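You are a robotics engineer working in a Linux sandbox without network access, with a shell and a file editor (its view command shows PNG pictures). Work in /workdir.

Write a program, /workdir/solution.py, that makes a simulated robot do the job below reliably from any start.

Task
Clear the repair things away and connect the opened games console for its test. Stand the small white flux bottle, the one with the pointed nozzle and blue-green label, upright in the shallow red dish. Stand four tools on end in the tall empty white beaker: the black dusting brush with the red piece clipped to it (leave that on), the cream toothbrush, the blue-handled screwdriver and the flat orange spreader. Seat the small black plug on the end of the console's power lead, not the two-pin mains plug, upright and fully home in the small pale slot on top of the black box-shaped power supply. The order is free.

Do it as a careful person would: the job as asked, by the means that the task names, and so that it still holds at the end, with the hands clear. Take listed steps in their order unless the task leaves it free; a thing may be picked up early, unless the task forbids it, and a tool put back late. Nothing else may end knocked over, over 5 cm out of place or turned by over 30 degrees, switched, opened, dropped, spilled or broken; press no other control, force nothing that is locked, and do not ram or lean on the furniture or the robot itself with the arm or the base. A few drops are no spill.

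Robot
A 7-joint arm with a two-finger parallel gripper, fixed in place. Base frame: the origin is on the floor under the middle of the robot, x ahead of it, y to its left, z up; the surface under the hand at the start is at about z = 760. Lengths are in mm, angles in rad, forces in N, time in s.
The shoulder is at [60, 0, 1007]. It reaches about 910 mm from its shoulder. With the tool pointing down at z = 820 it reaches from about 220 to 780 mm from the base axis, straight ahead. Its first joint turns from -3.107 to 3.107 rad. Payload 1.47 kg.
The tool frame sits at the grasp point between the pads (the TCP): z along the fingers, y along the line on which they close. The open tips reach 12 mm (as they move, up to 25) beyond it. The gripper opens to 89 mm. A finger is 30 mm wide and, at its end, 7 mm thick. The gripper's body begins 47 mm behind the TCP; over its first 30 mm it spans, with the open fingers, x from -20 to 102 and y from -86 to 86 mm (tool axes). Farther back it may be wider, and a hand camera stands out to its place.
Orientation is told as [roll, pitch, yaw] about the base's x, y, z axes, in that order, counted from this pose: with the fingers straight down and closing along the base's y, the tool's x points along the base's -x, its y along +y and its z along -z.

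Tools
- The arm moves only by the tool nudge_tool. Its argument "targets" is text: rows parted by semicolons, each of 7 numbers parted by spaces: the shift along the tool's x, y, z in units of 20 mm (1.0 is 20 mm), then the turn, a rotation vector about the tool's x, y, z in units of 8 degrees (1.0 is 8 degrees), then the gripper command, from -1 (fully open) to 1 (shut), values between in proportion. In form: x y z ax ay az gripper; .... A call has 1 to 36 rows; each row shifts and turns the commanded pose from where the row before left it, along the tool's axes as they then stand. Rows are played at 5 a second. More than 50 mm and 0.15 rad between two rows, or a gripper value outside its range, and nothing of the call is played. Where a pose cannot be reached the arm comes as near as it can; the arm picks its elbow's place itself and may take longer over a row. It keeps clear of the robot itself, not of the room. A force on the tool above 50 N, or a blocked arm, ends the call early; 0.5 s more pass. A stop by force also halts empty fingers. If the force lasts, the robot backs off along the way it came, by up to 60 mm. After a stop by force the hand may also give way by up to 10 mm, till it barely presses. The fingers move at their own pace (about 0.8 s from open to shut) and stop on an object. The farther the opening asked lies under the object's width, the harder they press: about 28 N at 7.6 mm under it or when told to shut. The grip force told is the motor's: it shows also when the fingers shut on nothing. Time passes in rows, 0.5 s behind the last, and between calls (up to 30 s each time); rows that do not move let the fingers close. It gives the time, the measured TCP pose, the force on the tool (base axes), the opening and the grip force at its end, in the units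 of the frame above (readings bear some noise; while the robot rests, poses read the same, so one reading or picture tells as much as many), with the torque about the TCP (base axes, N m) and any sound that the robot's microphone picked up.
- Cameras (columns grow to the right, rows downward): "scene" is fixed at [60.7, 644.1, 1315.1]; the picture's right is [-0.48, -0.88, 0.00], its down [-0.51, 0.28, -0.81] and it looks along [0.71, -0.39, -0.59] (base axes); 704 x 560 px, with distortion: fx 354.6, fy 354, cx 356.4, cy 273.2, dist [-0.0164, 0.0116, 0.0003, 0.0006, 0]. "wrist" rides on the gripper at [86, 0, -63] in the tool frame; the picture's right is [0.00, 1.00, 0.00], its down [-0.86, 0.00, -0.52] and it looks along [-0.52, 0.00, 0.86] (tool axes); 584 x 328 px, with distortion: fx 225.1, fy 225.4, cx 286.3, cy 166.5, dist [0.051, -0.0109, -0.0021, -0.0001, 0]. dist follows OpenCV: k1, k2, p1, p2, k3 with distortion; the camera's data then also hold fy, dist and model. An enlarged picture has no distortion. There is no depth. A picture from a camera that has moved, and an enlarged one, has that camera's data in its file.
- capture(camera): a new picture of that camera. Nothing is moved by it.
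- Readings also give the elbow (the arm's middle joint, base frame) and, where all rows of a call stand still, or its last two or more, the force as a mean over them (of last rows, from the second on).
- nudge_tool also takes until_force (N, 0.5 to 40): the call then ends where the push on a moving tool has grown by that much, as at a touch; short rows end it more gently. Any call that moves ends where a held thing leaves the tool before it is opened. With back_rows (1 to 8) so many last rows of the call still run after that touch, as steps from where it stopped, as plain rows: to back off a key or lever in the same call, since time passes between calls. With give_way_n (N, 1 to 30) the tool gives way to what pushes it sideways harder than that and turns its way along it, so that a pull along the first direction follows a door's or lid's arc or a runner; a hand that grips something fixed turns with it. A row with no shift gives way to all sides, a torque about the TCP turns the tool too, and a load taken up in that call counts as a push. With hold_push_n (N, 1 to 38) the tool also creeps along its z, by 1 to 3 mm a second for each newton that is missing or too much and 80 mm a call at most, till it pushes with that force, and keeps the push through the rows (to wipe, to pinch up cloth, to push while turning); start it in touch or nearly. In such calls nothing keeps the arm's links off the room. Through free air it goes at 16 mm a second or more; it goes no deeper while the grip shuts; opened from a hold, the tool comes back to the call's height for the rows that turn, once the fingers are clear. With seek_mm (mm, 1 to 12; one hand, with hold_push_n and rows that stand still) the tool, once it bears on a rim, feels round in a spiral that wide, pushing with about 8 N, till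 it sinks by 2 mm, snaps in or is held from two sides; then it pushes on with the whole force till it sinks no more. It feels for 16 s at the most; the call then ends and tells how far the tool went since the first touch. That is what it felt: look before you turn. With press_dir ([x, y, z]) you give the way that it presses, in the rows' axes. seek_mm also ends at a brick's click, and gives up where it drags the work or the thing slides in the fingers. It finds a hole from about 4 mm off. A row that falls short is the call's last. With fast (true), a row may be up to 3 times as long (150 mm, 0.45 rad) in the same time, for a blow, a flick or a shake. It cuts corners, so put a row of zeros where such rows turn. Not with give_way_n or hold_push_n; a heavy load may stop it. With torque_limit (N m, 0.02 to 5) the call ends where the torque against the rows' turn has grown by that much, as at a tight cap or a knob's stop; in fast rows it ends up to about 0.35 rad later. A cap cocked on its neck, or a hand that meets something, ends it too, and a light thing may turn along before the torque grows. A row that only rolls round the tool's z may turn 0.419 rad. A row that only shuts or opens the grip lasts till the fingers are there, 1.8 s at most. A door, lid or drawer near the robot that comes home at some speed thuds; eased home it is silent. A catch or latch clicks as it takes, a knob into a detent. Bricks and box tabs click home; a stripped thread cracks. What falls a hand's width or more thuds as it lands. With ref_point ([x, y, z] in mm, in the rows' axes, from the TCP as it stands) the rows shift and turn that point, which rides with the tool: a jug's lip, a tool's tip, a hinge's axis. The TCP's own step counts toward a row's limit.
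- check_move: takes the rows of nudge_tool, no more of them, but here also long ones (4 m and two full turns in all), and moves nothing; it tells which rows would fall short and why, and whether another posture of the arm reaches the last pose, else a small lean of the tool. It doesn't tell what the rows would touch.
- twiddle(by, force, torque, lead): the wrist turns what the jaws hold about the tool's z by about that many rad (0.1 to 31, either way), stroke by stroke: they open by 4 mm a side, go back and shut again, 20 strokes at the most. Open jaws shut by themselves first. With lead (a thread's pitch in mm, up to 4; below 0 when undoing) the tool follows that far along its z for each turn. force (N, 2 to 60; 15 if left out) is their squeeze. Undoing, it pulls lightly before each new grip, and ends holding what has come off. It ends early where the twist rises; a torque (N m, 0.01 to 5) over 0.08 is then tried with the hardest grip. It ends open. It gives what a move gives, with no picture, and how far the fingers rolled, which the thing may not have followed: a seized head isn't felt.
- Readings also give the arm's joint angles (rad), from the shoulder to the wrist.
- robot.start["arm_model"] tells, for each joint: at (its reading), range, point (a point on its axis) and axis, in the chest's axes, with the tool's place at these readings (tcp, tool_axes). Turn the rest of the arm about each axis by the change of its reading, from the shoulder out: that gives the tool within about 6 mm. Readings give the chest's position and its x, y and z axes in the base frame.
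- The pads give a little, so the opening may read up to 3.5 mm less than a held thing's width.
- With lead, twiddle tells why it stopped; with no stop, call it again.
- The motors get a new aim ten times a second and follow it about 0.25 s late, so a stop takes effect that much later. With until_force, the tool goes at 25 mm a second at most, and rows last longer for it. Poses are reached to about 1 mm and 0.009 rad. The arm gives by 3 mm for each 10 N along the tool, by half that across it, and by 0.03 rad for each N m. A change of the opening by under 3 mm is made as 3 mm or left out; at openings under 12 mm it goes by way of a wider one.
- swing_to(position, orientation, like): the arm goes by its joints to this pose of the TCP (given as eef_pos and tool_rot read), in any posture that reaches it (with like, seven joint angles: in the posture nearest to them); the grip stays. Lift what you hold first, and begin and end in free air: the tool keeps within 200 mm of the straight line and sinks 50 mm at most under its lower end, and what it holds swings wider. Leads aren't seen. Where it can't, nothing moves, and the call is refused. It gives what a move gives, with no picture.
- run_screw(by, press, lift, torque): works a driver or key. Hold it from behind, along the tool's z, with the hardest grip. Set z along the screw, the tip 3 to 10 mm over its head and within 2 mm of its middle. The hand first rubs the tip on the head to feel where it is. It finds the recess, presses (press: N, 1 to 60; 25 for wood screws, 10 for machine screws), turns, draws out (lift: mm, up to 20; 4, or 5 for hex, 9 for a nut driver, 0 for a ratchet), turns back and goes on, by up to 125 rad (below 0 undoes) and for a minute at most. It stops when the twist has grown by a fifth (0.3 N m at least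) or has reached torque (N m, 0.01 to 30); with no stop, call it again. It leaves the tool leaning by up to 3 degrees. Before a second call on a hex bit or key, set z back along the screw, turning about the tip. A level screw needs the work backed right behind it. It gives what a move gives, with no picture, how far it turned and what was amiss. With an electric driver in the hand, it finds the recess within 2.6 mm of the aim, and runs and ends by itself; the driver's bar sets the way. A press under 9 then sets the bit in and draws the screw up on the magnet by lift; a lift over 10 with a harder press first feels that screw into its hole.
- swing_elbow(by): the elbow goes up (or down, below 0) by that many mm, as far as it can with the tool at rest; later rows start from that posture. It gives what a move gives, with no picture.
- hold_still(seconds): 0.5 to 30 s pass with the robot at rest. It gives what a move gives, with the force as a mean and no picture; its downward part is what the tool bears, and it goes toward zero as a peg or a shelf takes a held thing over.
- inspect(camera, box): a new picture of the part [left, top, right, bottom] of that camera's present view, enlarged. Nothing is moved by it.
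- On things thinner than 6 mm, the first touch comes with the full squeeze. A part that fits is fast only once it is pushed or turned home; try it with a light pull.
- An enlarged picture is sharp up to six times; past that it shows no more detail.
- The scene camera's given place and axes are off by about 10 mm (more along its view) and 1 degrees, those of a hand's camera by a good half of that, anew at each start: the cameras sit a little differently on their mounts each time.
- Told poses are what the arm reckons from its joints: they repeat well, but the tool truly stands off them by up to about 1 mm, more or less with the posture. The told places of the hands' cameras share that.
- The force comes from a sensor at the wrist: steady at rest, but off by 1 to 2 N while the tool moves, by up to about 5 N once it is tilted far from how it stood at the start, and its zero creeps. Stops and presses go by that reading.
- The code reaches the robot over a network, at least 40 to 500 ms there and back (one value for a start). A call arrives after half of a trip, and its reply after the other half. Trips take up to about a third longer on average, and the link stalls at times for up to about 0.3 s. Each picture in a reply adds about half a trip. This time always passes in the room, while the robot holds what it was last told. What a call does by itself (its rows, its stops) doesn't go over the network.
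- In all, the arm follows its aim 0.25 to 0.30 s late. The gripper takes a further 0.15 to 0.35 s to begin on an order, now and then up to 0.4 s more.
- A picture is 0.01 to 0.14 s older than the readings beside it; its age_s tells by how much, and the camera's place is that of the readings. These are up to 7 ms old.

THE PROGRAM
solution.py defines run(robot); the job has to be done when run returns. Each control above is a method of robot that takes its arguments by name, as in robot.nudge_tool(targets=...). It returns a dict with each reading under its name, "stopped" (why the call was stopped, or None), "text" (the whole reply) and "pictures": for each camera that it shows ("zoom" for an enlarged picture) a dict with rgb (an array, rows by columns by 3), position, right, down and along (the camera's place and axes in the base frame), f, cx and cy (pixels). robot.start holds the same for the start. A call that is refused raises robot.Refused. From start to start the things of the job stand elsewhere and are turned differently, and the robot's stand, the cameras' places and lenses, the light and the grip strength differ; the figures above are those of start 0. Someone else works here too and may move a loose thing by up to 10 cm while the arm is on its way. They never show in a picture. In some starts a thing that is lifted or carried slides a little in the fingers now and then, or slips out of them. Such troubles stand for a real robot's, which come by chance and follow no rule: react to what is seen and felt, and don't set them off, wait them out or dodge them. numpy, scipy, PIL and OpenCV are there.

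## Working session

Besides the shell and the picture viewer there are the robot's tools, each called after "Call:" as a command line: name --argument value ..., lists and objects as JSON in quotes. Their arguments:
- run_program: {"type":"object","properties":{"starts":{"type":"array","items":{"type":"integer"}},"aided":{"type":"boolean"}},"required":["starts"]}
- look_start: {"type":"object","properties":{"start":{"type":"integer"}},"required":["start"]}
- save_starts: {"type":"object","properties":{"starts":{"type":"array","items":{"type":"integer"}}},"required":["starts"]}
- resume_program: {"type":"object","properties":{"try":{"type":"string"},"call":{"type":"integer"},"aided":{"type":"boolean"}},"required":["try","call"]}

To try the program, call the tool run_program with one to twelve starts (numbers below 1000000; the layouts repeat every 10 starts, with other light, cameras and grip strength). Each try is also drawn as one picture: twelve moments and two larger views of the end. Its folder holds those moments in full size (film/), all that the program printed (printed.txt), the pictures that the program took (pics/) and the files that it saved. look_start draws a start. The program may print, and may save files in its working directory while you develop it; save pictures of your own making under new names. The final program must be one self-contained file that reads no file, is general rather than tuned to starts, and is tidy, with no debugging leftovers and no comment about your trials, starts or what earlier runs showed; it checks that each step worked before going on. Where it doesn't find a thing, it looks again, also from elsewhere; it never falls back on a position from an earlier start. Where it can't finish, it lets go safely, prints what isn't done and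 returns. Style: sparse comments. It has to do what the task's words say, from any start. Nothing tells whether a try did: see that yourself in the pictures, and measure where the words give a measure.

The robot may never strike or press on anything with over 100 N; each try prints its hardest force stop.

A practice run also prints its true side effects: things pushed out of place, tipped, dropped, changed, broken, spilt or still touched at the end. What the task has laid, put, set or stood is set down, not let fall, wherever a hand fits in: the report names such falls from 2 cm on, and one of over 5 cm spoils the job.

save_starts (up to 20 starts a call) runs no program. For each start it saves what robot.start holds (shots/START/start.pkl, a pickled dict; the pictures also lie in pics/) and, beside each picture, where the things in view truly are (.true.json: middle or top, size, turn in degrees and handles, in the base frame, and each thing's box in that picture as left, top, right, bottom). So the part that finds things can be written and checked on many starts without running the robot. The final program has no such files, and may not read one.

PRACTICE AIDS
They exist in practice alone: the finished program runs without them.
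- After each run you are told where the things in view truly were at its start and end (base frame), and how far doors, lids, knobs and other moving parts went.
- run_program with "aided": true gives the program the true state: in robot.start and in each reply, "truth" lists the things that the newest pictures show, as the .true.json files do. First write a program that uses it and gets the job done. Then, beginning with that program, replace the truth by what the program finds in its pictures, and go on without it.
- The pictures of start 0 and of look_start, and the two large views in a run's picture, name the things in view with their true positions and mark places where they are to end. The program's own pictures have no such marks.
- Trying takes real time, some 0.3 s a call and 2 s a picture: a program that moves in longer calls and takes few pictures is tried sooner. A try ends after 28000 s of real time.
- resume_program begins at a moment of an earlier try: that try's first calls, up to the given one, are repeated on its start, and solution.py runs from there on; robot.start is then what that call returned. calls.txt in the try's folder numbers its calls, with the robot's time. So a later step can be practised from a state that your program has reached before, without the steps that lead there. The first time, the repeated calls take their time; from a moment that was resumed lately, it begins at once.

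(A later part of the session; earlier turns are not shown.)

```bash
cd /workdir; cat dev/src/28_plans.py dev/src/30_job.py
```

```text
# ---------------------------------------------------------------- grips and goals

@dataclass(eq=False)
class Grip:
    """Where the low corner of the finger tips goes on a thing, and which way along it the fingers lean.

    Angles are in degrees, the preferred one first. `foot` is the end that the thing is stood on. `face` is how far
    the hand is rolled about the part it takes, and `bend` how far that part is bent from the thing's length.
    """
    point: tuple
    width: float
    foot: tuple = None
    direction: float = 0.
    opening: float = 48.
    tilts: tuple = (45, 52, 38, 60, 30)
    skews: tuple = (0, -10, 10, -20, 20, -30, 30, -42, 42)
    rolls: tuple = (0,)
    face: float = 0.
    bend: float = 0.
    cost: float = 0.

    @property
    def corner(self):
        return np.array([-15, 0, tip_reach(self.width)])

    def hand(self, tilt, skew=0, roll=0):
        """The tool's axes in those of the thing."""
        part = turn(UP * self.bend * DEG) @ turn([self.face * DEG, 0, 0])
        return part @ hand((self.direction + skew) * DEG, tilt * DEG, roll * DEG)


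def middle_grips(width, *places, **more):
    return [Grip((x - 12 * np.cos(direction * DEG), 0, 1.5), width, direction=direction, tilts=(10, 25, 0, 35, 45),
                 cost=abs(x - places[0]) / 40, **more)
            for x in places for direction in (0, 180)]


def all_round(grips, height, step):
    """These grips from faces that lie `step` degrees apart, round a part whose axis is this high."""
    return [replace(grip, face=face, point=height * UP + turn(UP * grip.bend * DEG)
                    @ turn([face * DEG, 0, 0]) @ (grip.point - height * UP))
            for face in range(0, 360, step) for grip in grips]


GRIPS = {
    SPREADER: [Grip((-50, 0, 1.5), 10.5, (62.5, 0, 1)), Grip((28, 0, 1.5), 10.5, (-62.5, 0, 4), 180, cost=2.5)],
    SCREWDRIVER: [Grip((-53, 0, 1.5), 15, (65.5, 0, 7.5))],
    TOOTHBRUSH: [Grip((-80, 0, 1.5), 14, (94, 0, 6)), Grip((66, 0, 1.5), 14, (-94, 0, 9), 180, cost=2.5)],
    BRUSH: all_round([Grip((-37, 0, 2), 67.5, (98, 0, 9.5), opening=81, tilts=(30, 36, 24, 42), skews=(0, -4, 4))],
                     9.5, 180),
    BOTTLE: [Grip((0, 0, 38), 33, opening=70, tilts=(38, 46, 54), skews=tuple(range(0, 360, 15)))],
    FALLEN_BOTTLE: all_round([Grip((x, 0, 3), width, opening=70, tilts=(55, 62, 48, 40), skews=(0, -8, 8, -16, 16),
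                                   cost=cost) for x, width, cost in ((-14, 33, 0), (-50, 25, 3))], 17.5, 20),
    PLUG: [Grip((24, 0, 6), 11, direction=180, opening=32, tilts=(0,), skews=(0, -10, 10),
                rolls=(0, -5, 5, -9, 9, -13, 13, -18, 18))],
}
TURNING_GRIPS = {
    SPREADER: middle_grips(10.5, -10, -35, 15),
    SCREWDRIVER: middle_grips(15, -25, -45, -8),
    TOOTHBRUSH: middle_grips(14, 15, 45),
    BRUSH: all_round(middle_grips(15, 55, 68, 44, opening=34, skews=(0, -8, 8, -16, 16), bend=11), 9, 30),
    FALLEN_BOTTLE: middle_grips(33, 10, opening=66),
}
SPARE_DEPTH = 7.


def grasp(seen, grip, tilt, skew, roll):
    """On a tumbled thing, whose height and roll are less sure, the fingers go deeper and more nearly level."""
    axes = seen.axes @ grip.hand(tilt, skew, roll)
    levelled = seen.tumbled * np.clip(np.arcsin(axes[2, 1]), -.3, .3)
    axes = turn(levelled * unit(np.cross(UP, axes[:, 1]))) @ axes
    point, slope = seen.point(grip.point) + seen.tumbled * SPARE_DEPTH * axes[:, 2], abs(axes[2, 1])
    point[2] = max(point[2], TABLE + 1.5 + slope * (grip.opening / 2 + 7))
    too_high = ramp((point - seen.point(grip.point))[2] / grip.width, .4, .7)
    cost = (grip.cost + abs(tilt - grip.tilts[0]) / 15 + (slope / .207) ** 2 + abs(levelled)
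            + (not seen.shape.round) * (skew / 22) ** 2 + HOPELESS * too_high)
    return Option(point - axes @ grip.corner, axes, (60 * (UP - axes[:, 2]),), cost, (seen, grip, tilt, skew, roll))


def grasps(seen, grips):
    return [grasp(seen, grip, *angles) for grip in grips if (seen.axes @ grip.hand(grip.tilts[0]))[2, 2] < -.2
            for angles in product(grip.tilts, grip.skews, grip.rolls)]


def gripped(shape, grip, tilt):
    """A thing in the axes of the tool, once the pads have squared it up."""
    axes = grip.hand(tilt).T
    return Sighting(shape, grip.corner - axes @ grip.point, axes)


@dataclass(eq=False)
class Goal:
    """A pose for the load relative to what takes it, the way in to it, and the height left under it."""
    place: np.ndarray
    axes: np.ndarray
    entry: np.ndarray
    cost: float = 0.
    drop: float = 0.
    side: float = 0.

    def option(self, load, origin):
        axes = self.axes @ load.axes.T
        return Option(origin + self.place - axes @ load.place, axes, (self.entry,), self.cost, self)


def leaning(grip, foot, top, spin, drop, cost, side, straight_down=False):
    """A tool on its end in the beaker, from `foot` on the floor to `top` at the rim, held from the side `spin`."""
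    along = unit(top - foot + (BEAKER_HEIGHT - BEAKER_FLOOR) * UP)
    axes = turn_between(UP, along) @ hand(spin, -np.pi / 2) @ grip.hand(0).T
    place = foot + BEAKER_FLOOR * UP + drop * along - axes @ grip.foot
    return Goal(place, axes, (158 - drop) * (UP if straight_down else along), cost + (drop / 16) ** 2, drop, side)


AROUND = np.arange(0, 360, 15) * DEG


def beaker_goals(shape, grip, side):
    """The short tools lean to one side, the brush takes the middle and the toothbrush what is left.

    A tool that sags in the fingers points away from the hand, so it gets room on that side.
    """
    goals = []
    if shape is BRUSH:
        for spin, lean, across, shift, drop in product(AROUND, (11, 3, 19), (0, 9), (2, -3), (15, 19, 25)):
            cost = abs(lean - 11) / 20 + abs(shift - 2) / 7 + across / 15
            foot, top = turn(UP * spin) @ [shift + lean, across, 0], shift * heading(spin)
            goals.append(leaning(grip, foot, top, spin, drop, cost, spin + np.pi, straight_down=True))
    elif shape is TOOTHBRUSH:
        for way, spin, (foot, top) in product(AROUND, AROUND[::2], ((16, 28), (24, 30), (8, 20))):
            cost = abs(top - foot - 12) / 20 + 2 * ramp(apart(top * heading(way), 22 * heading(spin)), 28, 46)
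            goals.append(leaning(grip, foot * heading(way), top * heading(way), spin, 0, cost, side))
    else:
        for way, half, swerve, (foot, top), drop in product(AROUND, (-1, 1), (0, -.4, .4, -.8, .8),
                                                            ((4, 22), (-4, 16)), (0, 7, 15)):
            cost = 3 * np.sin(way - side) ** 2 + .5 * np.sin((way - side) / 2) ** 2 + abs(swerve) + (4 - foot) / 10
            ends = np.array([[foot, 11 * half, 0], [top, 14 * half, 0]]) @ turn(UP * way).T
            goals.append(leaning(grip, *ends, way + .3 * half + np.pi + swerve, drop, cost, way))
    return goals


def crowding(goal, balls, others):
    """How much a tool on its way to a goal presses on those already there. Low down they give way easily."""
    centres = goal.place + balls[:, :3] @ goal.axes.T + np.array([0, .15, .3])[:, None, None] * goal.entry
    room = np.minimum(others.query(centres, distance_upper_bound=20)[0], 20) - balls[:, 3]
    return np.where(centres[..., 2] > 100, 9 * ramp(room, 8, -4) ** 2, 2 * ramp(room, 2, -8)).max()


def dish_goals():
    return [Goal(DISH_FLOOR * UP, turn(UP * spin), 60 * UP) for spin in AROUND]


# ---------------------------------------------------------------- the job

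# Azimuth, radius and height of the camera, the side it looks from and the tilt of the hand.
SURVEY = ((77, 430, 1130, 25, 20), (64, 700, 1120, -20, 38), (40, 400, 1170, -70, 31), (28, 690, 1160, 40, 31),
          (2, 680, 1150, -45, 25), (-3, 380, 1170, 70, 31), (-36, 520, 1150, 0, 10))
TOOLS = {SPREADER: 'orange', SCREWDRIVER: 'blue', BRUSH: 'red', TOOTHBRUSH: 'shaded cream'}
STEP_OF = {DISH: BOTTLE, FALLEN_BOTTLE: BOTTLE, SUPPLY: PLUG}
ORDER = (SPREADER, SCREWDRIVER, BRUSH, PLUG, BOTTLE, TOOTHBRUSH)


def differ(a, b, distance, angle):
    return np.linalg.norm(a.p - b.p) > distance or Rotation.from_matrix(a.axes.T @ b.axes).magnitude() > angle


def avoiding(options, failed):
    return [replace(option, cost=option.cost + sum(not differ(option, other, 10, .18) for other in failed))
            for option in options]


class Job:
    def __init__(self, robot):
        self.bench = Bench()
        self.things = self.bench.things
        self.arm = Arm(robot, self.bench)
        self.done, self.stowed = set(), set()
        self.surveys = 0
        self.side = None
        self.crowd = np.zeros((0, 3))

    # looking

    def look_over(self):
        """Pictures of the whole bench, each time from somewhat different places."""
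        arm, views = self.arm, []
        self.bench.regard()
        if arm.load is None:
            arm.set_fingers(OPEN)
        for azimuth, radius, height, side, tilt in SURVEY[::-1 if arm.p[1] < 0 else 1]:
            azimuth = (azimuth + (0, 6, -4)[self.surveys % 3]) * DEG
            camera = at_height(SHOULDER + radius * heading(azimuth), height)
            poses = [(hand(azimuth + (side + swerve) * DEG, tilt * DEG), abs(swerve)) for swerve in (0, -20, 20)]
            with suppress(Trouble):
                arm.approach(arm.rank([Option(camera - axes @ CAMERA, axes, cost=cost / 10) for axes, cost in poses]))
                views.append(arm.look())
        self.surveys += 1
        if len(views) < 4:
            raise Trouble('the hand could not look over the bench')
        if arm.white is None:
            arm.mount_error = camera_error(views)
            arm.white = np.median([view.white for view in views], 0)
        return views

    def survey(self):
        bench, views = self.bench, self.look_over()
        bench.outline(views)
        for shape in (BEAKER, DISH, SUPPLY, BOTTLE, FALLEN_BOTTLE, *TOOLS):
            if STEP_OF.get(shape, shape) not in self.done:
                starts = guesses(Sighting(shape, TABLE * UP, np.eye(3)), views, (150, -500), (1020, 950), 20)
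                starts = [start for start in starts if bench.from_edge(start.place[None]) > 0]
                was = self.things.get(shape)
                seen = best_of(starts[:12], views, was)
                if seen is None and shape in self.stowed:
                    self.done.add(shape)
                elif seen or was:
                    self.things[shape] = seen or replace(was, score=0)
        bench.carve(views)
        for shape in (FALLEN_BOTTLE, *TOOLS):
            if shape.name in bench.touched and STEP_OF.get(shape, shape) not in self.done:
                self.search(shape, views)
        if BOTTLE in self.things and FALLEN_BOTTLE in self.things:
            del self.things[min(BOTTLE, FALLEN_BOTTLE, key=lambda shape: self.things[shape].score)]
        bench.carve(views)

    def search(self, shape, views):
        """A thing that has been handled may lie anyhow. What fits better than a flat one is seen from three sides."""
        flat = max([seen.score for seen in self.things.values() if seen.shape.name == shape.name and not seen.tumbled],
                   default=0)
        tried = []
        for reach in (200,) if flat else (200, 450):
            found = [seen for seen in tumbles(shape, views, self.bench.touched[shape.name], reach)
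                     if seen.score > max(flat, .25) + .07
                     and apart(seen.middle, self.known(BEAKER).place) > BEAKER_RADIUS]
            for first in found:
                if all(apart(first.middle, place) > 50 for place in tried):
                    tried.append(first.middle)
                    close = [self.look_down(first.middle, 240, 200, unit(heading(first.yaw + side) - 2 * UP))
                             for side in (-1.3, 0, 1.3)]
                    fits = [settle(seen, close, (3, 1.5)) for seen in found if apart(seen.middle, first.middle) <= 50]
                    best = max(fits, key=lambda seen: seen.score)
                    if best.score > .4:
                        self.things[shape] = best
                        return

    def holds(self, shape):
        return self.arm.load is not None and self.arm.load.shape is shape

    def known(self, shape):
        if shape not in self.things:
            raise Trouble(f'the {shape.name} was not found')
        return self.things[shape]

    def look_down(self, place, distance, span=None, sight=-UP):
        """A picture of a place from nearly above it, past the fingers and what they hold."""
        arm = self.arm
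        self.bench.regard()
        if arm.load is None and arm.opening < OPEN:
            arm.set_fingers(OPEN)
        ray = CAMERA_AXES @ unit(np.array([0, -.1, 1] if arm.load is None else [.4, -.2, 1]))
        options = []
        for azimuth, tilt in product(AROUND, (0, 25, 35, 45, 55)):
            axes = hand(azimuth, tilt * DEG)
            slant = (axes @ arm.load.axes)[2, 2] if self.holds(BOTTLE) else axes @ ray @ sight
            options.append(Option(place - axes @ (CAMERA + distance * ray), axes, cost=-20 * slant))
        least = min(option.cost for option in options)
        arm.approach(arm.rank([replace(option, cost=option.cost - least) for option in options]))
        view = arm.look(place, span)
        if arm.load is not None:
            self.measure_load(view)
            view.hide(arm.carried().solids())
        return view

    def locate(self, shape, view):
        """Find a thing again near where it was, and if this picture does not show it, look from higher up."""
        was = self.known(shape)
        seen = find_near(was, view, 50 if shape is PLUG else 130)
        if seen is None and shape is not PLUG:
            view = self.look_down(was.place, 400)
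            seen = find_near(was, view, 170)
        if seen is None:
            if shape in GRIPS:
                del self.things[shape]
            raise Trouble(f'the {shape.name} is not where it was')
        rim = rim_centre(view, seen.place + BEAKER_HEIGHT * UP) if shape is BEAKER else None
        self.things[shape] = seen if rim is None else replace(seen, place=at_height(rim, TABLE))
        return self.things[shape]

    def locate_socket_and_plug(self):
        """The lead holds the plug towards the console, either on top of the supply or on the bench beside it."""
        supply = self.known(SUPPLY)
        view = self.look_down(supply.point(SOCKET), 260, 230)
        socket = ring_centre(view, supply.point(SOCKET), 9)
        if socket is None:
            raise Trouble('the socket was not found')
        self.things[SUPPLY] = supply = replace(supply, place=supply.place + socket - supply.point(SOCKET))
        view.hide([corners for shape, seen in self.things.items() if shape in TOOLS for corners in seen.solids()])
        upright = turn(UP * (supply.yaw + np.pi / 2))
        for middle, within in ((supply.point(SOCKET - [10, 0, 0]), 42), (at_height(socket, TABLE), 150)):
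            plug = find_near(Sighting(PLUG, middle, upright), view, within)
            if plug is not None and plug.axes[:, 0] @ upright[:, 0] > .4:
< truncated lines 303-331 >
...R_HEIGHT + (65 if TOOTHBRUSH in inside | self.stowed else 8)
        return inside - set(self.things)

    def check_dish(self):
        middle = self.known(DISH).place + DISH_FLOOR * UP
        view = self.look_down(middle, 330)
        bottle = refine(Sighting(BOTTLE, middle, np.eye(3)), [view], (3, 1.5, .8))
        view.hide(bottle.solids())
        dish = refine(self.things[DISH], [view], (3, 1.5, .8))
        both_show = bottle.score > BOTTLE.least and dish.score > DISH.least
        return {BOTTLE} if both_show and apart(bottle.place, dish.place) < 15 else set()

    def check_socket(self):
        supply = self.known(SUPPLY)
        socket = supply.point(SOCKET)
        view = self.look_down(socket, 200, 80)
        top = barrel_centre(view, socket + BARREL_LENGTH * UP, -supply.axes[:, 1])
        return {PLUG} if ring_centre(view, socket, 6) is None and top is not None and apart(top, socket) < 6 else set()

    def review(self, shapes):
        """Look which of these things are where the job wants them."""
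        self.done -= shapes
        for group, check in (({PLUG}, self.check_socket), ({BOTTLE}, self.check_dish), ({*TOOLS}, self.check_beaker)):
            if group & shapes:
                with self.caution():
                    self.done |= check() & shapes

    # handling

    def feel_down(self, p, back, slow=14.):
        """Go to `p` against the direction `back`, slowly at the end, and ease off from a touch."""
        arm = self.arm
        touched = (arm.p - p) @ back > slow + 2 and arm.move(p + slow * back, step=5, force=3.5)['stopped']
        touched = touched or arm.move(p, step=2, force=2.5)['stopped']
        if touched:
            arm.move(arm.p + 1.5 * back)
        return bool(touched)

    def close_on(self, option):
        """Go down on a thing and grip it. True if it is in the fingers as planned."""
        arm, (seen, grip, tilt) = self.arm, option.note[:3]
        self.bench.touched[seen.shape.name] = seen.middle
        if not arm.move(option.p + option.way[0] * .55, option.axes, step=5, force=4.5)['stopped']:
            self.feel_down(option.p, unit(option.way[0]))
        if np.linalg.norm(arm.p - option.p) > 5 + seen.tumbled * SPARE_DEPTH:
            return False
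        short = ((seen.point(grip.point) - arm.p) @ arm.axes - grip.corner) * [1, 0, 1]
        arm.set_fingers(0)
        if abs(arm.gap - grip.width) > 6:
            return False
        load = gripped(seen.shape, grip, tilt)
        load = replace(load, place=load.place + short)
        if seen.shape in TOOLS:
            view = arm.look()
            squared = load.carried(arm.p, arm.axes)
            held = max((refine(start, [view], (3, 1.5, .7), squared.axes.T[1:2], pivot=grip.point)
                        for start in (squared, seen)), key=lambda sighting: sighting.score)
            rival = find_near(held, view, 130)
            if rival is not None and rival.score > held.score + .05 and apart(rival.place, held.place) > 12:
                return False
            if grip.foot is not None and held.score < .3:
                return False
            load = held.held(arm.p, arm.axes)
        arm.load, arm.grip = load, grip
        return True

    def pick(self, shape, grips):
        """Take a thing up. Gives the pose in which the fingers closed on it."""
        arm, missed = self.arm, []
        for _ in range(6):
            self.bench.regard(but=shape)
            ranked = arm.rank(avoiding(grasps(self.known(shape), grips), missed), grips[0].opening)
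            arm.set_fingers(grips[0].opening)
            planned = arm.approach(ranked)
            hover, span = arm.p, 110 if shape is PLUG else None
            seen = self.locate(shape, arm.look(self.things[shape].place, span))
            option = grasp(seen, *planned.note[1:])
            if differ(option, planned, 14, 10 * DEG):
                continue
            if np.linalg.norm(arm.p - hover) > 5:
                arm.set_fingers(grips[0].opening)
                arm.travel(planned.posture)
            if self.close_on(option):
                del self.things[shape]
                arm.move(arm.p + (TABLE + 62 - seen.place[2]) * UP if shape is PLUG else arm.p + option.way[0])
                return option
            missed.append(option)
            something_in_the_way = np.linalg.norm(arm.p - option.p) > 30
            arm.set_fingers(grips[0].opening)
            arm.move(option.p + option.way[0])
            if something_in_the_way:
                self.survey()
            else:
                self.locate(shape, arm.look(seen.place, span))
        raise Trouble(f'the fingers could not take the {shape.name}')

    def bring(self, container, goals, failed=()):
        """Carry the load to just over a container, looking at it again on the way."""
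        arm, was = self.arm, self.known(container)
        view = self.look_down(at_height(was.place, was.solids()[0][:, 2].max()), 270)
        origin = self.locate(container, view).place
        self.bench.regard(but=container, open_beaker=container is BEAKER)
        options = avoiding([goal.option(arm.load, origin) for goal in goals], failed)
        return arm.approach(arm.rank(options, arm.grip.width + 10))

    def let_go(self, clearance=14.):
        arm = self.arm
        arm.load = None
        arm.set_fingers(min(arm.gap + clearance, OPEN))
        arm.move(arm.p - 45 * arm.axes[:, 2] + 10 * UP, step=10)
        arm.move(arm.p + 40 * UP)

    def put_down(self):
        """Lay the load on a free patch of the bench where it is easy to take again."""
        arm, bench, shape = self.arm, self.bench, self.arm.load.shape
        bench.regard()
        grip, spots = GRIPS[shape][0], []
        for radius, azimuth, swerve in product(range(300, 661, 45), np.arange(-60, 85, 6) * DEG, (0, -.6, .6)):
            place = at_height(SHOULDER + radius * heading(azimuth), TABLE)
            seen = Sighting(shape, place, turn(UP * (azimuth + swerve)))
            balls = seen.balls()
            room = np.minimum(bench.distance(balls[:, :3]), bench.from_edge(balls[:, :3]) - 40) - balls[:, 3]
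            if room.min() > 15:
                cost = apart(place, arm.p) / 250 + 2 * ramp(room.min(), 60, 15) + abs(swerve)
                spots.append(replace(grasp(seen, grip, grip.tilts[0], 0, 0), cost=cost))
        # The hand rolls only so far. From there a thing that stood on its edge sinks flat by itself.
        upright_hand = -arm.grip.face * DEG
        flat = np.pi * round(upright_hand / np.pi)
        held, rest = lying(shape, np.clip(flat, upright_hand - .5, upright_hand + .5)), lying(shape, flat)
        laid = [(held.carried(spot.note[0].place - TABLE * UP, spot.note[0].axes), spot.cost)
                for spot in arm.rank(spots, grip.opening, batch=len(spots))]
        options = [Goal(seen.place, seen.axes, 60 * UP, cost).option(arm.load, 0) for seen, cost in laid]
        option = arm.approach(arm.rank(options, arm.grip.opening))
        self.feel_down(option.p - 6 * UP, UP, 24)
        self.things[shape] = rest.carried(at_height(option.note.place, 0), option.note.axes @ held.axes.T)
        self.let_go(22)

    def turn_if_awkward(self, shape):
        """Lay a thing down elsewhere first if the hand cannot take it well by its end."""
        self.bench.regard(but=shape)
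        ranked = (self.arm.rank(grasps(self.known(shape), grips), grips[0].opening)
                  for grips in (GRIPS[shape], TURNING_GRIPS[shape]))
        direct, turning = (options[0].cost if options else HOPELESS for options in ranked)
        if direct > max(3.5, turning + 1.5):
            self.pick(shape, TURNING_GRIPS[shape])
            self.put_down()

    def brush_side(self):
        """The side of the beaker that faces away from the hand when it brings the brush."""
        arm, grip = self.arm, GRIPS[BRUSH][0]
        load, origin = gripped(BRUSH, grip, grip.tilts[0]), self.known(BEAKER).place
        self.bench.regard(open_beaker=True)
        ranked = arm.rank([goal.option(load, origin) for goal in beaker_goals(BRUSH, grip, 0)], grip.width + 10)
        return ranked[0].note.side if ranked else 0.

    def rim_in_place(self):
        view = self.arm.look()
        view.hide(self.arm.carried().solids())
        expected = self.things[BEAKER].place + BEAKER_HEIGHT * UP
        rim = rim_centre(view, expected)
        return rim is not None and apart(rim, expected) < 10

    def insert(self, option, check_rim):
        """Lower a tool into the beaker, a little to one side if it meets something. True once it is down."""
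        arm, along, drop = self.arm, unit(option.way[0]), option.note.drop
        back, across = unit(at_height(-option.axes[:, 2], 0)), option.axes[:, 1]
        for shift in np.array([(0, 0), (0, 3), (0, -3), (5, 0), (-4, 0), (-2, 5), (-2, -5)]) @ [back, across]:
            end = option.p + shift
            height = (arm.p - end) @ along
            if shift.any():
                arm.move(end + (height + 4) * along, step=2, force=3.5)
            if height > 65:
                if self.feel_down(end + 60 * along, along, 70):
                    continue
                if check_rim and not self.rim_in_place():
                    return False
            self.feel_down(end - (drop == 0) * 3 * along, along, 40)
            if (arm.p - end) @ along + drop < 30:
                return True
        return False

    def push_plug(self, seat, axes):
        """Push the plug down at this pose of the tool. True if it snaps in, or stands a light pull."""
        arm = self.arm
        arm.move(seat + 8 * UP, axes, 5)
        hanging = arm.force[2]
        touch = arm.move(seat - 8 * UP, axes, 1.5, 3)
        push = arm.move(at_height(seat, arm.p[2] - 22), step=2, force=20)
        if any('snap' in str(reply.get('heard')) for reply in (touch, push)):
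            return True
        arm.move(arm.p + 3 * UP, step=.8)
        return arm.force[2] < hanging - 2

    # steps

    def stand_tool(self, shape):
        arm, failed = self.arm, []
        self.stowed.discard(shape)
        if self.side is None:
            self.side = self.brush_side()
        self.turn_if_awkward(shape)
        self.pick(shape, GRIPS[shape])
        goals = beaker_goals(shape, arm.grip, self.side)
        if len(self.crowd):
            balls, others = shape.balls(), cKDTree(self.crowd)
            goals = [replace(goal, cost=goal.cost + crowding(goal, balls, others)) for goal in goals]
        for _ in range(2):
            was = self.known(BEAKER).place
            option = self.bring(BEAKER, goals, failed)
            if self.insert(option, check_rim=not failed or apart(self.things[BEAKER].place, was) > 6):
                self.side = option.note.side
                self.stowed.add(shape)
                return self.let_go()
            failed.append(option)
            arm.move(option.p + option.way[0], step=8)
        raise Trouble(f'the {shape.name} does not go down into the beaker')

    def stand_bottle(self):
        arm = self.arm
        if FALLEN_BOTTLE in self.things:
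            self.turn_if_awkward(FALLEN_BOTTLE)
            self.pick(FALLEN_BOTTLE, GRIPS[FALLEN_BOTTLE])
            arm.load = ON_ITS_SIDE.carried(arm.load.place, arm.load.axes)
        else:
            self.pick(BOTTLE, GRIPS[BOTTLE])
        # An early touch may be the dish's rim, so it only counts after a second look at the dish.
        for early in (10, 28, 28):
            option = self.bring(DISH, dish_goals())
            if self.feel_down(option.p - 10 * UP, UP, 36) and arm.p[2] - option.p[2] < early:
                self.things[BOTTLE] = Sighting(BOTTLE, self.things[DISH].place + DISH_FLOOR * UP, np.eye(3))
                return self.let_go(22)
            arm.move(option.p + option.way[0])
        raise Trouble('the flux bottle does not come down on the floor of the dish')

    def seat_plug(self):
        arm = self.arm
        socket, upright = self.locate_socket_and_plug()
        taken = self.pick(PLUG, GRIPS[PLUG])
        axes = upright @ arm.load.axes.T
        barrel = expected = arm.load.point(BARREL_END)
        for offset in ((-.5, 0), (-.5, 0), (1.5, 0), (-2.5, 0), (0, 2), (0, -2), (3.5, 0), (-4, 0)):
            arm.move(socket + upright @ [9, 0, 12] - axes @ barrel, axes, 10)
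            view = arm.look(socket, 60)
            ring = ring_centre(view, socket, 7)
            end = barrel_centre(view, arm.p + arm.axes @ expected, -upright[:, 0])
            if ring is None:
                break
            if end is not None:
                barrel = (end - arm.p) @ arm.axes
            if self.push_plug(ring + upright @ [*offset, 0] - axes @ barrel, axes):
                self.things[PLUG] = Sighting(PLUG, socket - BARREL_END, upright)
                return self.let_go(20)
            fingers_in_the_way = arm.p[2] - socket[2] < tip_reach(arm.gap) + 4
            arm.move(arm.p + 6 * UP, step=3, force=8)
            if fingers_in_the_way:
                break
        arm.move(at_height(taken.p, arm.p[2] + 5), taken.axes, 10, 12)
        raise Trouble('the plug does not go home')

    def free_hand(self):
        """Set down what the hand holds and take the hand out of the way."""
        arm = self.arm
        if arm.load is not None and not self.holds(PLUG):
            with suppress(Trouble):
                self.put_down()
        with suppress(Trouble):
            if arm.load is not None:
                arm.move(at_height(arm.p, TABLE + 20), step=8, force=6 if self.holds(PLUG) else 3)
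                self.let_go()
        with suppress(Trouble):
            if arm.p[2] < TABLE + 220:
                arm.move(arm.p - 30 * arm.axes[:, 2] + 70 * UP, step=10, force=8)

    @contextmanager
    def caution(self):
        try:
            yield
        except Trouble as trouble:
            print(f'Trouble: {trouble}.')
            self.free_hand()

    def work_on(self, shape, survey_first):
        step = {BOTTLE: self.stand_bottle, PLUG: self.seat_plug}.get(shape, lambda: self.stand_tool(shape))
        for attempt in range(4):
            with self.caution():
                if survey_first or attempt:
                    self.survey()
                if shape in self.done:
                    return
                step()
            self.review({shape})
            if shape in self.done:
                return

    def run(self):
        for _ in range(2):
            fresh = False
            for shape in ORDER:
                if shape not in self.done:
                    self.work_on(shape, not fresh)
                    fresh = shape in self.done
            self.review(self.done & {PLUG, BOTTLE})
            if len(self.done) == len(ORDER):
                break
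        left = [shape.name for shape in ORDER if shape not in self.done]
        print(f'Not done: {", ".join(left)}.' if left else 'All done.')


def run(robot):
    Job(robot).run()
```

```bash
cd /workdir; cat dev/ends.py; ls runs | tail -30; python3 dev/ends.py 044; cp v/m.png v/ends044.png; python3 dev/ends.py 043; cp v/m.png v/ends043.png
```

```text
import sys,glob,json,os,cv2,numpy as np,re
ims=[]; only=sys.argv[2:]
for d in sorted(glob.glob('/workdir/runs/%s_*'%sys.argv[1]),key=lambda d:int(d.split('start')[1])):
    if only and d.split('start')[1] not in only: continue
    W=sorted(glob.glob(d+'/pics/*_wrist.png')); Z=sorted(glob.glob(d+'/pics/*_zoom.png'))
    def over_beaker(f):
        j=json.load(open(f[:-3]+'json')); return 1100<j['position'][2]<1132 and j['position'][0]<600 and j['position'][1]<260 and cv2.imread(f)[100:180,252:332].std()>28 and j['along'][2]<-.96
    f=next((f for f in W[-2::-1] if over_beaker(f)),W[-2])
    b=cv2.imread(f)[40:240,192:392]; dish=cv2.imread(W[-1])[60:220,212:372]; z=cv2.imread(Z[-1]); h,w=z.shape[:2]; z=z[:,w//2-h//2:w//2+h//2]
    im=np.vstack([cv2.resize(b,(280,280),interpolation=cv2.INTER_CUBIC),np.hstack([dish[10:150,10:150],cv2.resize(z,(140,140),interpolation=cv2.INTER_AREA)])])
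    cv2.putText(im,d.split('start')[1]+' -%d'%(len(W)-W.index(f)),(4,18),0,.7,(0,255,255),2); ims.append(im)
n=min(len(ims),5 if len(ims)<=10 else 6)
while len(ims)%n: ims.append(ims[0]*0)
cv2.imwrite('/workdir/v/m.png',np.vstack([np.hstack(ims[i:i+n]) for i in range(0,len(ims),n)]))
039_start76
039_start77
039_start78
039_start79
040_start74
040_start75
040_start76
041_start76
042_start76
043_start80
043_start81
043_start82
043_start83
043_start84
043_start85
043_start86
043_start87
043_start88
043_start89
044_start83
044_start90
044_start91
044_start92
044_start93
044_start94
044_start95
044_start96
044_start97
044_start98
044_start99
```

```bash
cd /workdir; cat dev/src/24_arm.py; cat dev/t39.py
```

```text
# ---------------------------------------------------------------- arm

class Chain:
    """Kinematics of the arm for many postures at once, from the model that the robot tells."""

    def __init__(self, start):
        model, chest = start['arm_model'], np.array(start['chest axes'], float)
        self.at = np.array(model['at'])
        self.low, self.high = np.array(model['range']).T + [[.07], [-.07]]
        self.low[3] = .45
        self.points = np.array(model['point']) @ chest + start['chest position']
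        self.axes = unit(np.array(model['axis']) @ chest)
        self.tcp = np.array(model['tcp']) @ chest + start['chest position']
        self.tool = Rotation.from_matrix((np.array(model['tool_axes']) @ chest).T).as_matrix()

    def forward(self, q):
        """TCP, tool axes, and a point on each joint's axis with its direction."""
        q = np.atleast_2d(q) - self.at
        rot, shift = np.tile(np.eye(3), (len(q), 1, 1)), np.zeros((len(q), 3))
        points, axes = np.empty((2, len(q), 7, 3))
        for j in range(7):
            points[:, j], axes[:, j] = rot @ self.points[j] + shift, rot @ self.axes[j]
            cross, angle = np.cross(np.eye(3), self.axes[j]), q[:, j, None, None]
            rot = rot @ (np.eye(3) + np.sin(angle) * cross + (1 - np.cos(angle)) * (cross @ cross))
            shift = points[:, j] - rot @ self.points[j]
        return rot @ self.tcp + shift, rot @ self.tool, points, axes

    def seed(self, p, axes, flipped):
        """Rough elbow-up postures, with the wrist bent one way or the other."""
        wrist = p - 247 * axes[:, :, 2] - SHOULDER
        radius = np.hypot(wrist[:, 0], wrist[:, 1])
        q = np.zeros((len(p), 7))
        q[:, 0] = np.arctan2(wrist[:, 1], wrist[:, 0])
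        q[:, 1] = np.interp(radius, [150, 400, 600, 720], [-.6, .1, .7, 1.2]) - wrist[:, 2] / 900
        q[:, 3] = np.interp(radius, [150, 400, 600, 720], [2.6, 1.8, 1.2, .6])
        q[:, 5] = np.pi / 2
        _, tool, _, joint_axes = self.forward(q)
        across, forearm, fingers = tool[:, :, 2], joint_axes[:, 4], axes[:, :, 2]
        q[:, 4] = np.arctan2((np.cross(across, fingers) * forearm).sum(1), (across * fingers).sum(1))
        q[:, 5] = np.arccos(np.clip((forearm * fingers).sum(1), -1, 1))
        if flipped:
            q[:, 4], q[:, 5] = wrap(q[:, 4] + np.pi), -q[:, 5]
        rest = self.forward(q)[1].transpose(0, 2, 1) @ axes
        q[:, 6] = np.arctan2(rest[:, 1, 0] - rest[:, 0, 1], rest[:, 0, 0] + rest[:, 1, 1])
        return np.clip(q, self.low, self.high)

    def solve(self, p, axes, q, rounds=28):
        """Postures near q for these poses, as near as they can be reached, and whether they are."""
        for i in range(rounds):
            tcp, tool, points, joint_axes = self.forward(q)
            twist = Rotation.from_matrix(axes @ tool.transpose(0, 2, 1)).as_rotvec()
            error = np.hstack([(p - tcp) / 300, twist])
            jacobian = np.concatenate([np.cross(joint_axes, tcp[:, None] - points) / 300, joint_axes], 2)
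            pull = -q * [0, 0, .3, 0, 0, 0, 0] * (i < rounds - 8)
            left = error - np.einsum('nji,nj->ni', jacobian, pull)
            damping = (5e-4 + .1 * (error ** 2).sum(1))[:, None, None] * np.eye(6)
            weights = np.linalg.solve(jacobian.transpose(0, 2, 1) @ jacobian + damping, left[..., None])
            step = pull + (jacobian @ weights)[..., 0]
            q = np.clip(q + step / np.maximum(1, np.abs(step).max(1) / .35)[:, None], self.low, self.high)
        return q, np.abs(error).max(1) < .004


HOPELESS = 12.
HAND_BALLS = np.array([(0, -25, -72, 27), (0, 25, -72, 27), (0, -20, -115, 36), (0, 20, -115, 36),
                       (0, 0, -160, 48), (0, 0, -205, 48), (0, 0, -247, 50), (-50, 0, -105, 27),
                       (86, -9, -63, 24), (86, 9, -63, 24), (58, 0, -100, 20)], float)


def finger_balls(gap):
    tip = tip_reach(gap)
    profile = ((11, 3.5, tip - 4, 4), (9, 5, tip - 13, 6), (7, 8, tip - 24, 8), (4, 12, tip - 42, 12), (0, 22, -45, 19))
    return np.array([(front * x, side * (gap / 2 + y), z, radius)
                     for x, y, z, radius in profile for front in (-1, 1) for side in (-1, 1)])


def to_segment(points, a, b):
    share = np.clip(((points - a) * (b - a)).sum(-1) / ((b - a) ** 2).sum(-1), 0, 1)
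    return np.linalg.norm(points - a - share[..., None] * (b - a), axis=-1)


def placed(balls, p, axes):
    return p[:, None] + balls[:, :3] @ axes.transpose(0, 2, 1), balls[:, 3]


def tightness(room):
    return (9 * ramp(room, 24, -76)) ** 2


@dataclass(eq=False)
class Option:
    """A pose of the tool, and the offsets from it through which the tool comes there in straight lines."""
    p: np.ndarray
    axes: np.ndarray
    way: tuple = ()
    cost: float = 0.
    note: object = None
    posture: np.ndarray = None


class Arm:
    def __init__(self, robot, bench):
        self.robot, self.bench = robot, bench
        self.chain = Chain(robot.start)
        self.lens = robot.start['pictures']['wrist']
        self.mount_error, self.white = np.zeros(6), None
        self.opening = OPEN
        self.load = self.grip = None
        self._read(robot.start)

    def _read(self, reply):
        if 'eef_pos' in reply:
            self.p = np.array(reply['eef_pos'], float)
            self.axes = Rotation.from_euler('xyz', reply['tool_rot']).as_matrix() @ TOOL_DOWN
            self.q = np.array(reply['joint angles'], float)
            self.gap = reply['finger_gap']
            self.force = np.array(reply['wrist_force'], float)

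    def call(self, control, **arguments):
        try:
            reply = getattr(self.robot, control)(**arguments)
        except self.robot.Refused as refusal:
            raise Refusal(f'the robot refused {control}: {refusal}') from None
        self._read(reply)
        if self.load is not None:
            name = self.load.shape.name
            self.bench.touched[name] = self.carried().middle
            if self.gap < self.grip.width / 3 or 'left the tool' in str(reply.get('stopped')):
                self.load = None
                raise Trouble(f'the {name} slipped out of the fingers')
        return reply

    def carried(self):
        return self.load.carried(self.p, self.axes)

    def _targets(self, rows):
        command = np.clip(1 - 2 * self.opening / OPEN, -1, 1)
        return '; '.join(' '.join(f'{value:.4f}' for value in (*row, command)) for row in rows)

    def _line(self, start, start_axes, p, axes, step):
        twist = Rotation.from_matrix(start_axes.T @ axes).as_rotvec()
        count = np.ceil(max(np.linalg.norm(p - start) / step, np.linalg.norm(twist) / .14))
        count = int(np.clip(count, 1, 36))
        return [(*((p - start) @ start_axes @ turn(twist * i / count) / count / 20), *(twist / count / (8 * DEG)))
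                for i in range(count)]

    def can_reach(self, option):
        rows, start, start_axes = [], self.p, self.axes
        for offset in (*option.way[1:], 0):
            rows += self._line(start, start_axes, option.p + offset, option.axes, 25)
            start, start_axes = option.p + offset, option.axes
        return not self.call('check_move', targets=self._targets(rows)).get('would fall short')

    def move(self, p, axes=None, step=25., force=None):
        """Go in a straight line, with `force` only as far as a touch."""
        rows = self._line(self.p, self.axes, p, self.axes if axes is None else axes, step)
        reply = self.call('nudge_tool', targets=self._targets(rows), **({'until_force': force} if force else {}))
        if reply['stopped'] and not force:
            raise Trouble(f'a move was stopped: {reply["stopped"]}')
        return reply

    def set_fingers(self, opening):
        self.opening = opening
        self.call('nudge_tool', targets=self._targets(np.zeros((2, 6))))

    def swing(self, q):
        p, axes = (value[0] for value in self.chain.forward(q)[:2])
        angles = Rotation.from_matrix(axes @ TOOL_DOWN).as_euler('xyz')
        reply = self.call('swing_to', position=p.tolist(), orientation=angles.tolist(), like=q.tolist())
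        if reply['stopped']:
            raise Trouble(f'a swing was stopped: {reply["stopped"]}')

    def look(self, at=None, span=None):
        """A picture from the hand, enlarged to `span` mm around a place if a span is given."""
        if span is None:
            picture = self.call('capture', camera='wrist')['pictures']['wrist']
        else:
            local = (at - self.p - self.axes @ CAMERA) @ self.axes @ CAMERA_AXES - self.mount_error[:3]
            size = np.array(self.lens['rgb'].shape[1::-1])
            half = size / 2 * np.clip(span / local[2] * self.lens['f'] / size[1], 1 / 6, 1)
            middle = local[:2] / local[2] * self.lens['f'] + [self.lens['cx'], self.lens['cy']]
            middle = np.clip(middle, half, size - half)
            frame = [int(value) for value in (*(middle - half), *(middle + half))]
            picture = self.call('inspect', camera='wrist', box=frame)['pictures']['zoom']
        view = View(picture, self.axes, self.white)
        view.correct(self.mount_error)
        fingers = finger_solids(self.gap, margin=4 if self.white is None else 1)
        view.hide([self.p + corners @ self.axes.T for corners in fingers])
        return view

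    def _fine_balls(self, gap):
        return finger_balls(gap) if self.load is None else np.vstack([finger_balls(gap), self.load.balls()])

    def _beside(self, centres, radii):
        return (np.minimum(self.bench.distance(centres), centres[..., 2] - TABLE) - radii).min(1)

    def hand_room(self, p, axes, gap):
        """Least distance of the hand from anything. Fingers and load need less, so theirs counts threefold."""
        centres, radii = placed(self._fine_balls(gap), p, axes)
        return np.minimum(3 * (self.bench.distance(centres) - radii).min(1), self._beside(*placed(HAND_BALLS, p, axes)))

    def arm_room(self, q, gap):
        """Least distance of the forearm from anything, and of the hand from the arm."""
        p, axes, joints, joint_axes = self.chain.forward(q)
        forearm = joints[:, 4, None] - joint_axes[:, 4, None] * np.array([0., 60, 130, 200, 270, 340])[:, None]
        centres, radii = placed(np.vstack([HAND_BALLS, self._fine_balls(gap)]), p, axes)
        own = np.minimum(to_segment(centres, at_height(SHOULDER, TABLE - 50), SHOULDER),
                         to_segment(centres, SHOULDER, joints[:, 3, None])) - 85
        return np.minimum((own - radii).min(1), self._beside(forearm, np.array([70, 75, 60, 55, 55, 60])))

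    def _postures(self, points, axes, flipped, gap):
        """The first posture of each way through these points, and how awkward the way is."""
        q, reached = self.chain.solve(points[-1], axes, self.chain.seed(points[-1], axes, flipped))
        path = [q]
        for p in points[-2::-1]:
            q, fine = self.chain.solve(p, axes, q, 16)
            reached &= fine
            path += list(np.linspace(path[-1], q, 4)[1:])
        path = np.array(path)
        room = self.arm_room(path.reshape(-1, 7), gap).reshape(len(path), -1).min(0)
        slack = np.minimum(path - self.chain.low, self.chain.high - path).min((0, 2))
        cost = (tightness(room) + 1.5 * ramp(slack, .25, 0) + ramp(path[..., 1].min(0), -.8, -1.2)
                + 12 * ramp(np.ptp(path, axis=0).max(1), .6, 1.8) ** 2 + 1.5 * ramp(np.abs(q[:, 4]), 1.9, 3)
                + .08 * np.abs(q - self.q).max(1))
        return q, np.where(reached, cost, np.inf)

    def rank(self, options, gap=None, batch=250):
        """The options that can be reached, with the cost of tight room and awkward postures added; best first."""
        if not options:
            return []
        gap = gap or self.gap
        axes = np.array([option.axes for option in options])
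        points = np.array([[option.p + offset for offset in (*option.way, 0)] for option in options]).swapaxes(0, 1)
        samples = [points[0], *(p for a, b in zip(points, points[1:]) for p in np.linspace(a, b, 5)[1:])]
        costs = tightness(np.min([self.hand_room(p, axes, gap) for p in samples], 0)) + [o.cost for o in options]
        order, ranked = np.argsort(costs), []
        for some in np.split(order, range(batch, len(order), batch)):
            if costs[some[0]] > min([HOPELESS] + [option.cost + .3 for option in ranked]):
                break
            for flipped in (False, True):
                postures, extra = self._postures(points[:, some], axes[some], flipped, gap)
                ranked += [replace(options[i], cost=cost, posture=q)
                           for i, q, cost in zip(some, postures, costs[some] + extra) if cost < HOPELESS]
        return sorted(ranked, key=lambda option: option.cost)

    def _route(self, goal, lift, straight):
        """Postures from here to the goal: up, across and down again."""
        (here, there), _, _, _ = self.chain.forward(np.array([self.q, goal]))
        count = int(np.ceil(max(np.abs(goal - self.q)[:6].max() / .8, abs(goal[6] - self.q[6]) / 1.6, .1)))
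        q = np.linspace(self.q, goal, count + 1)
        p, axes, _, _ = self.chain.forward(q)
        line = np.linspace(here, there, count + 1)
        p = line if straight else np.column_stack([p[:, :2], line[:, 2]])
        if lift is not None:
            p[:, 2] = max(here[2], there[2]) + lift
        stops = [self.q]
        for stop in [*self.chain.solve(p, axes, q, 8)[0], goal]:
            if np.abs(stop - stops[-1]).max() > .03:
                stops.append(stop)
        return np.array(stops if len(stops) > 1 else [self.q, goal])

    def _route_cost(self, stops):
        path = np.vstack([np.linspace(a, b, 14) for a, b in zip(stops, stops[1:])])
        p, axes, _, _ = self.chain.forward(path)
        room = np.min([self._beside(*placed(self._fine_balls(self.gap), p, axes)), self.hand_room(p, axes, self.gap),
                       self.arm_room(path, self.gap)], 0)
        wanted = np.minimum(*(np.linalg.norm(p - p[i], axis=1) / 5 + room[i] for i in (0, -1)))
        cost = np.maximum(np.minimum(wanted, 45) - 5 - room, 0).max() + len(stops)
        if self.load is not None:
            cost += np.maximum(50 - self.bench.from_edge(p + axes @ self.load.place), 0).max() / 8
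        return cost

    def travel(self, goal):
        """Swing to a posture by the lowest route that has room, keeping a load over the bench."""
        refused = []
        for _ in range(4):
            routes = [(self._route(goal, lift, straight), (lift or 0) / 25)
                      for lift, straight in product((None, 0, 50, 100, 160), (True, False))]
            costs = [self._route_cost(stops) + extra
                     + 12 * sum(np.abs(stops[1] - stop).max() < .08 for stop in refused) for stops, extra in routes]
            for stop in routes[np.argmin(costs)][0][1:]:
                try:
                    self.swing(stop)
                except Refusal:
                    refused.append(stop)
                    break
            else:
                return
        raise Refusal('the arm found no way')

    def approach(self, ranked):
        """Go to the start of the way of the best option from which the robot can go on."""
        failed = []
        for option in ranked:
            if len(failed) < 4 and all(np.abs(option.posture - posture).max() > .3 for posture in failed):
                with suppress(Refusal):
                    self.travel(option.posture)
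                    if not option.way or self.can_reach(option):
                        return option
                failed.append(option.posture)
        raise Trouble('there is no clear way for the hand')
exec(open('/workdir/dev/t32.py').read().split("if __name__")[0])
def build(run,ns=range(1,8)):
    r=R(); r.start=pickle.load(open('/workdir/runs/%s/start.pkl'%run,'rb')); j=Job(r); V=[RV(run,n) for n in ns]; camera_error(V)
    j.look_over=lambda:V; j.survey(); return j
if __name__=='__main__':
    j=build('044_start95'); ch=j.arm.chain; print(ch.low,ch.high)
    for low in (.45,.25,.1):
        ch.low[3]=low; row=[]
        for tilt in (0,30,45,55,62,70):
            r=np.arange(650,1000,5.); p=at_height(SHOULDER,785)+r[:,None]*heading(1.); ax=np.tile(hand(1.,tilt*DEG),(len(r),1,1))
            q,ok=ch.solve(p,ax,ch.seed(p,ax,False),60); row.append(r[ok].max() if ok.any() else 0)
        print(low,row)
```

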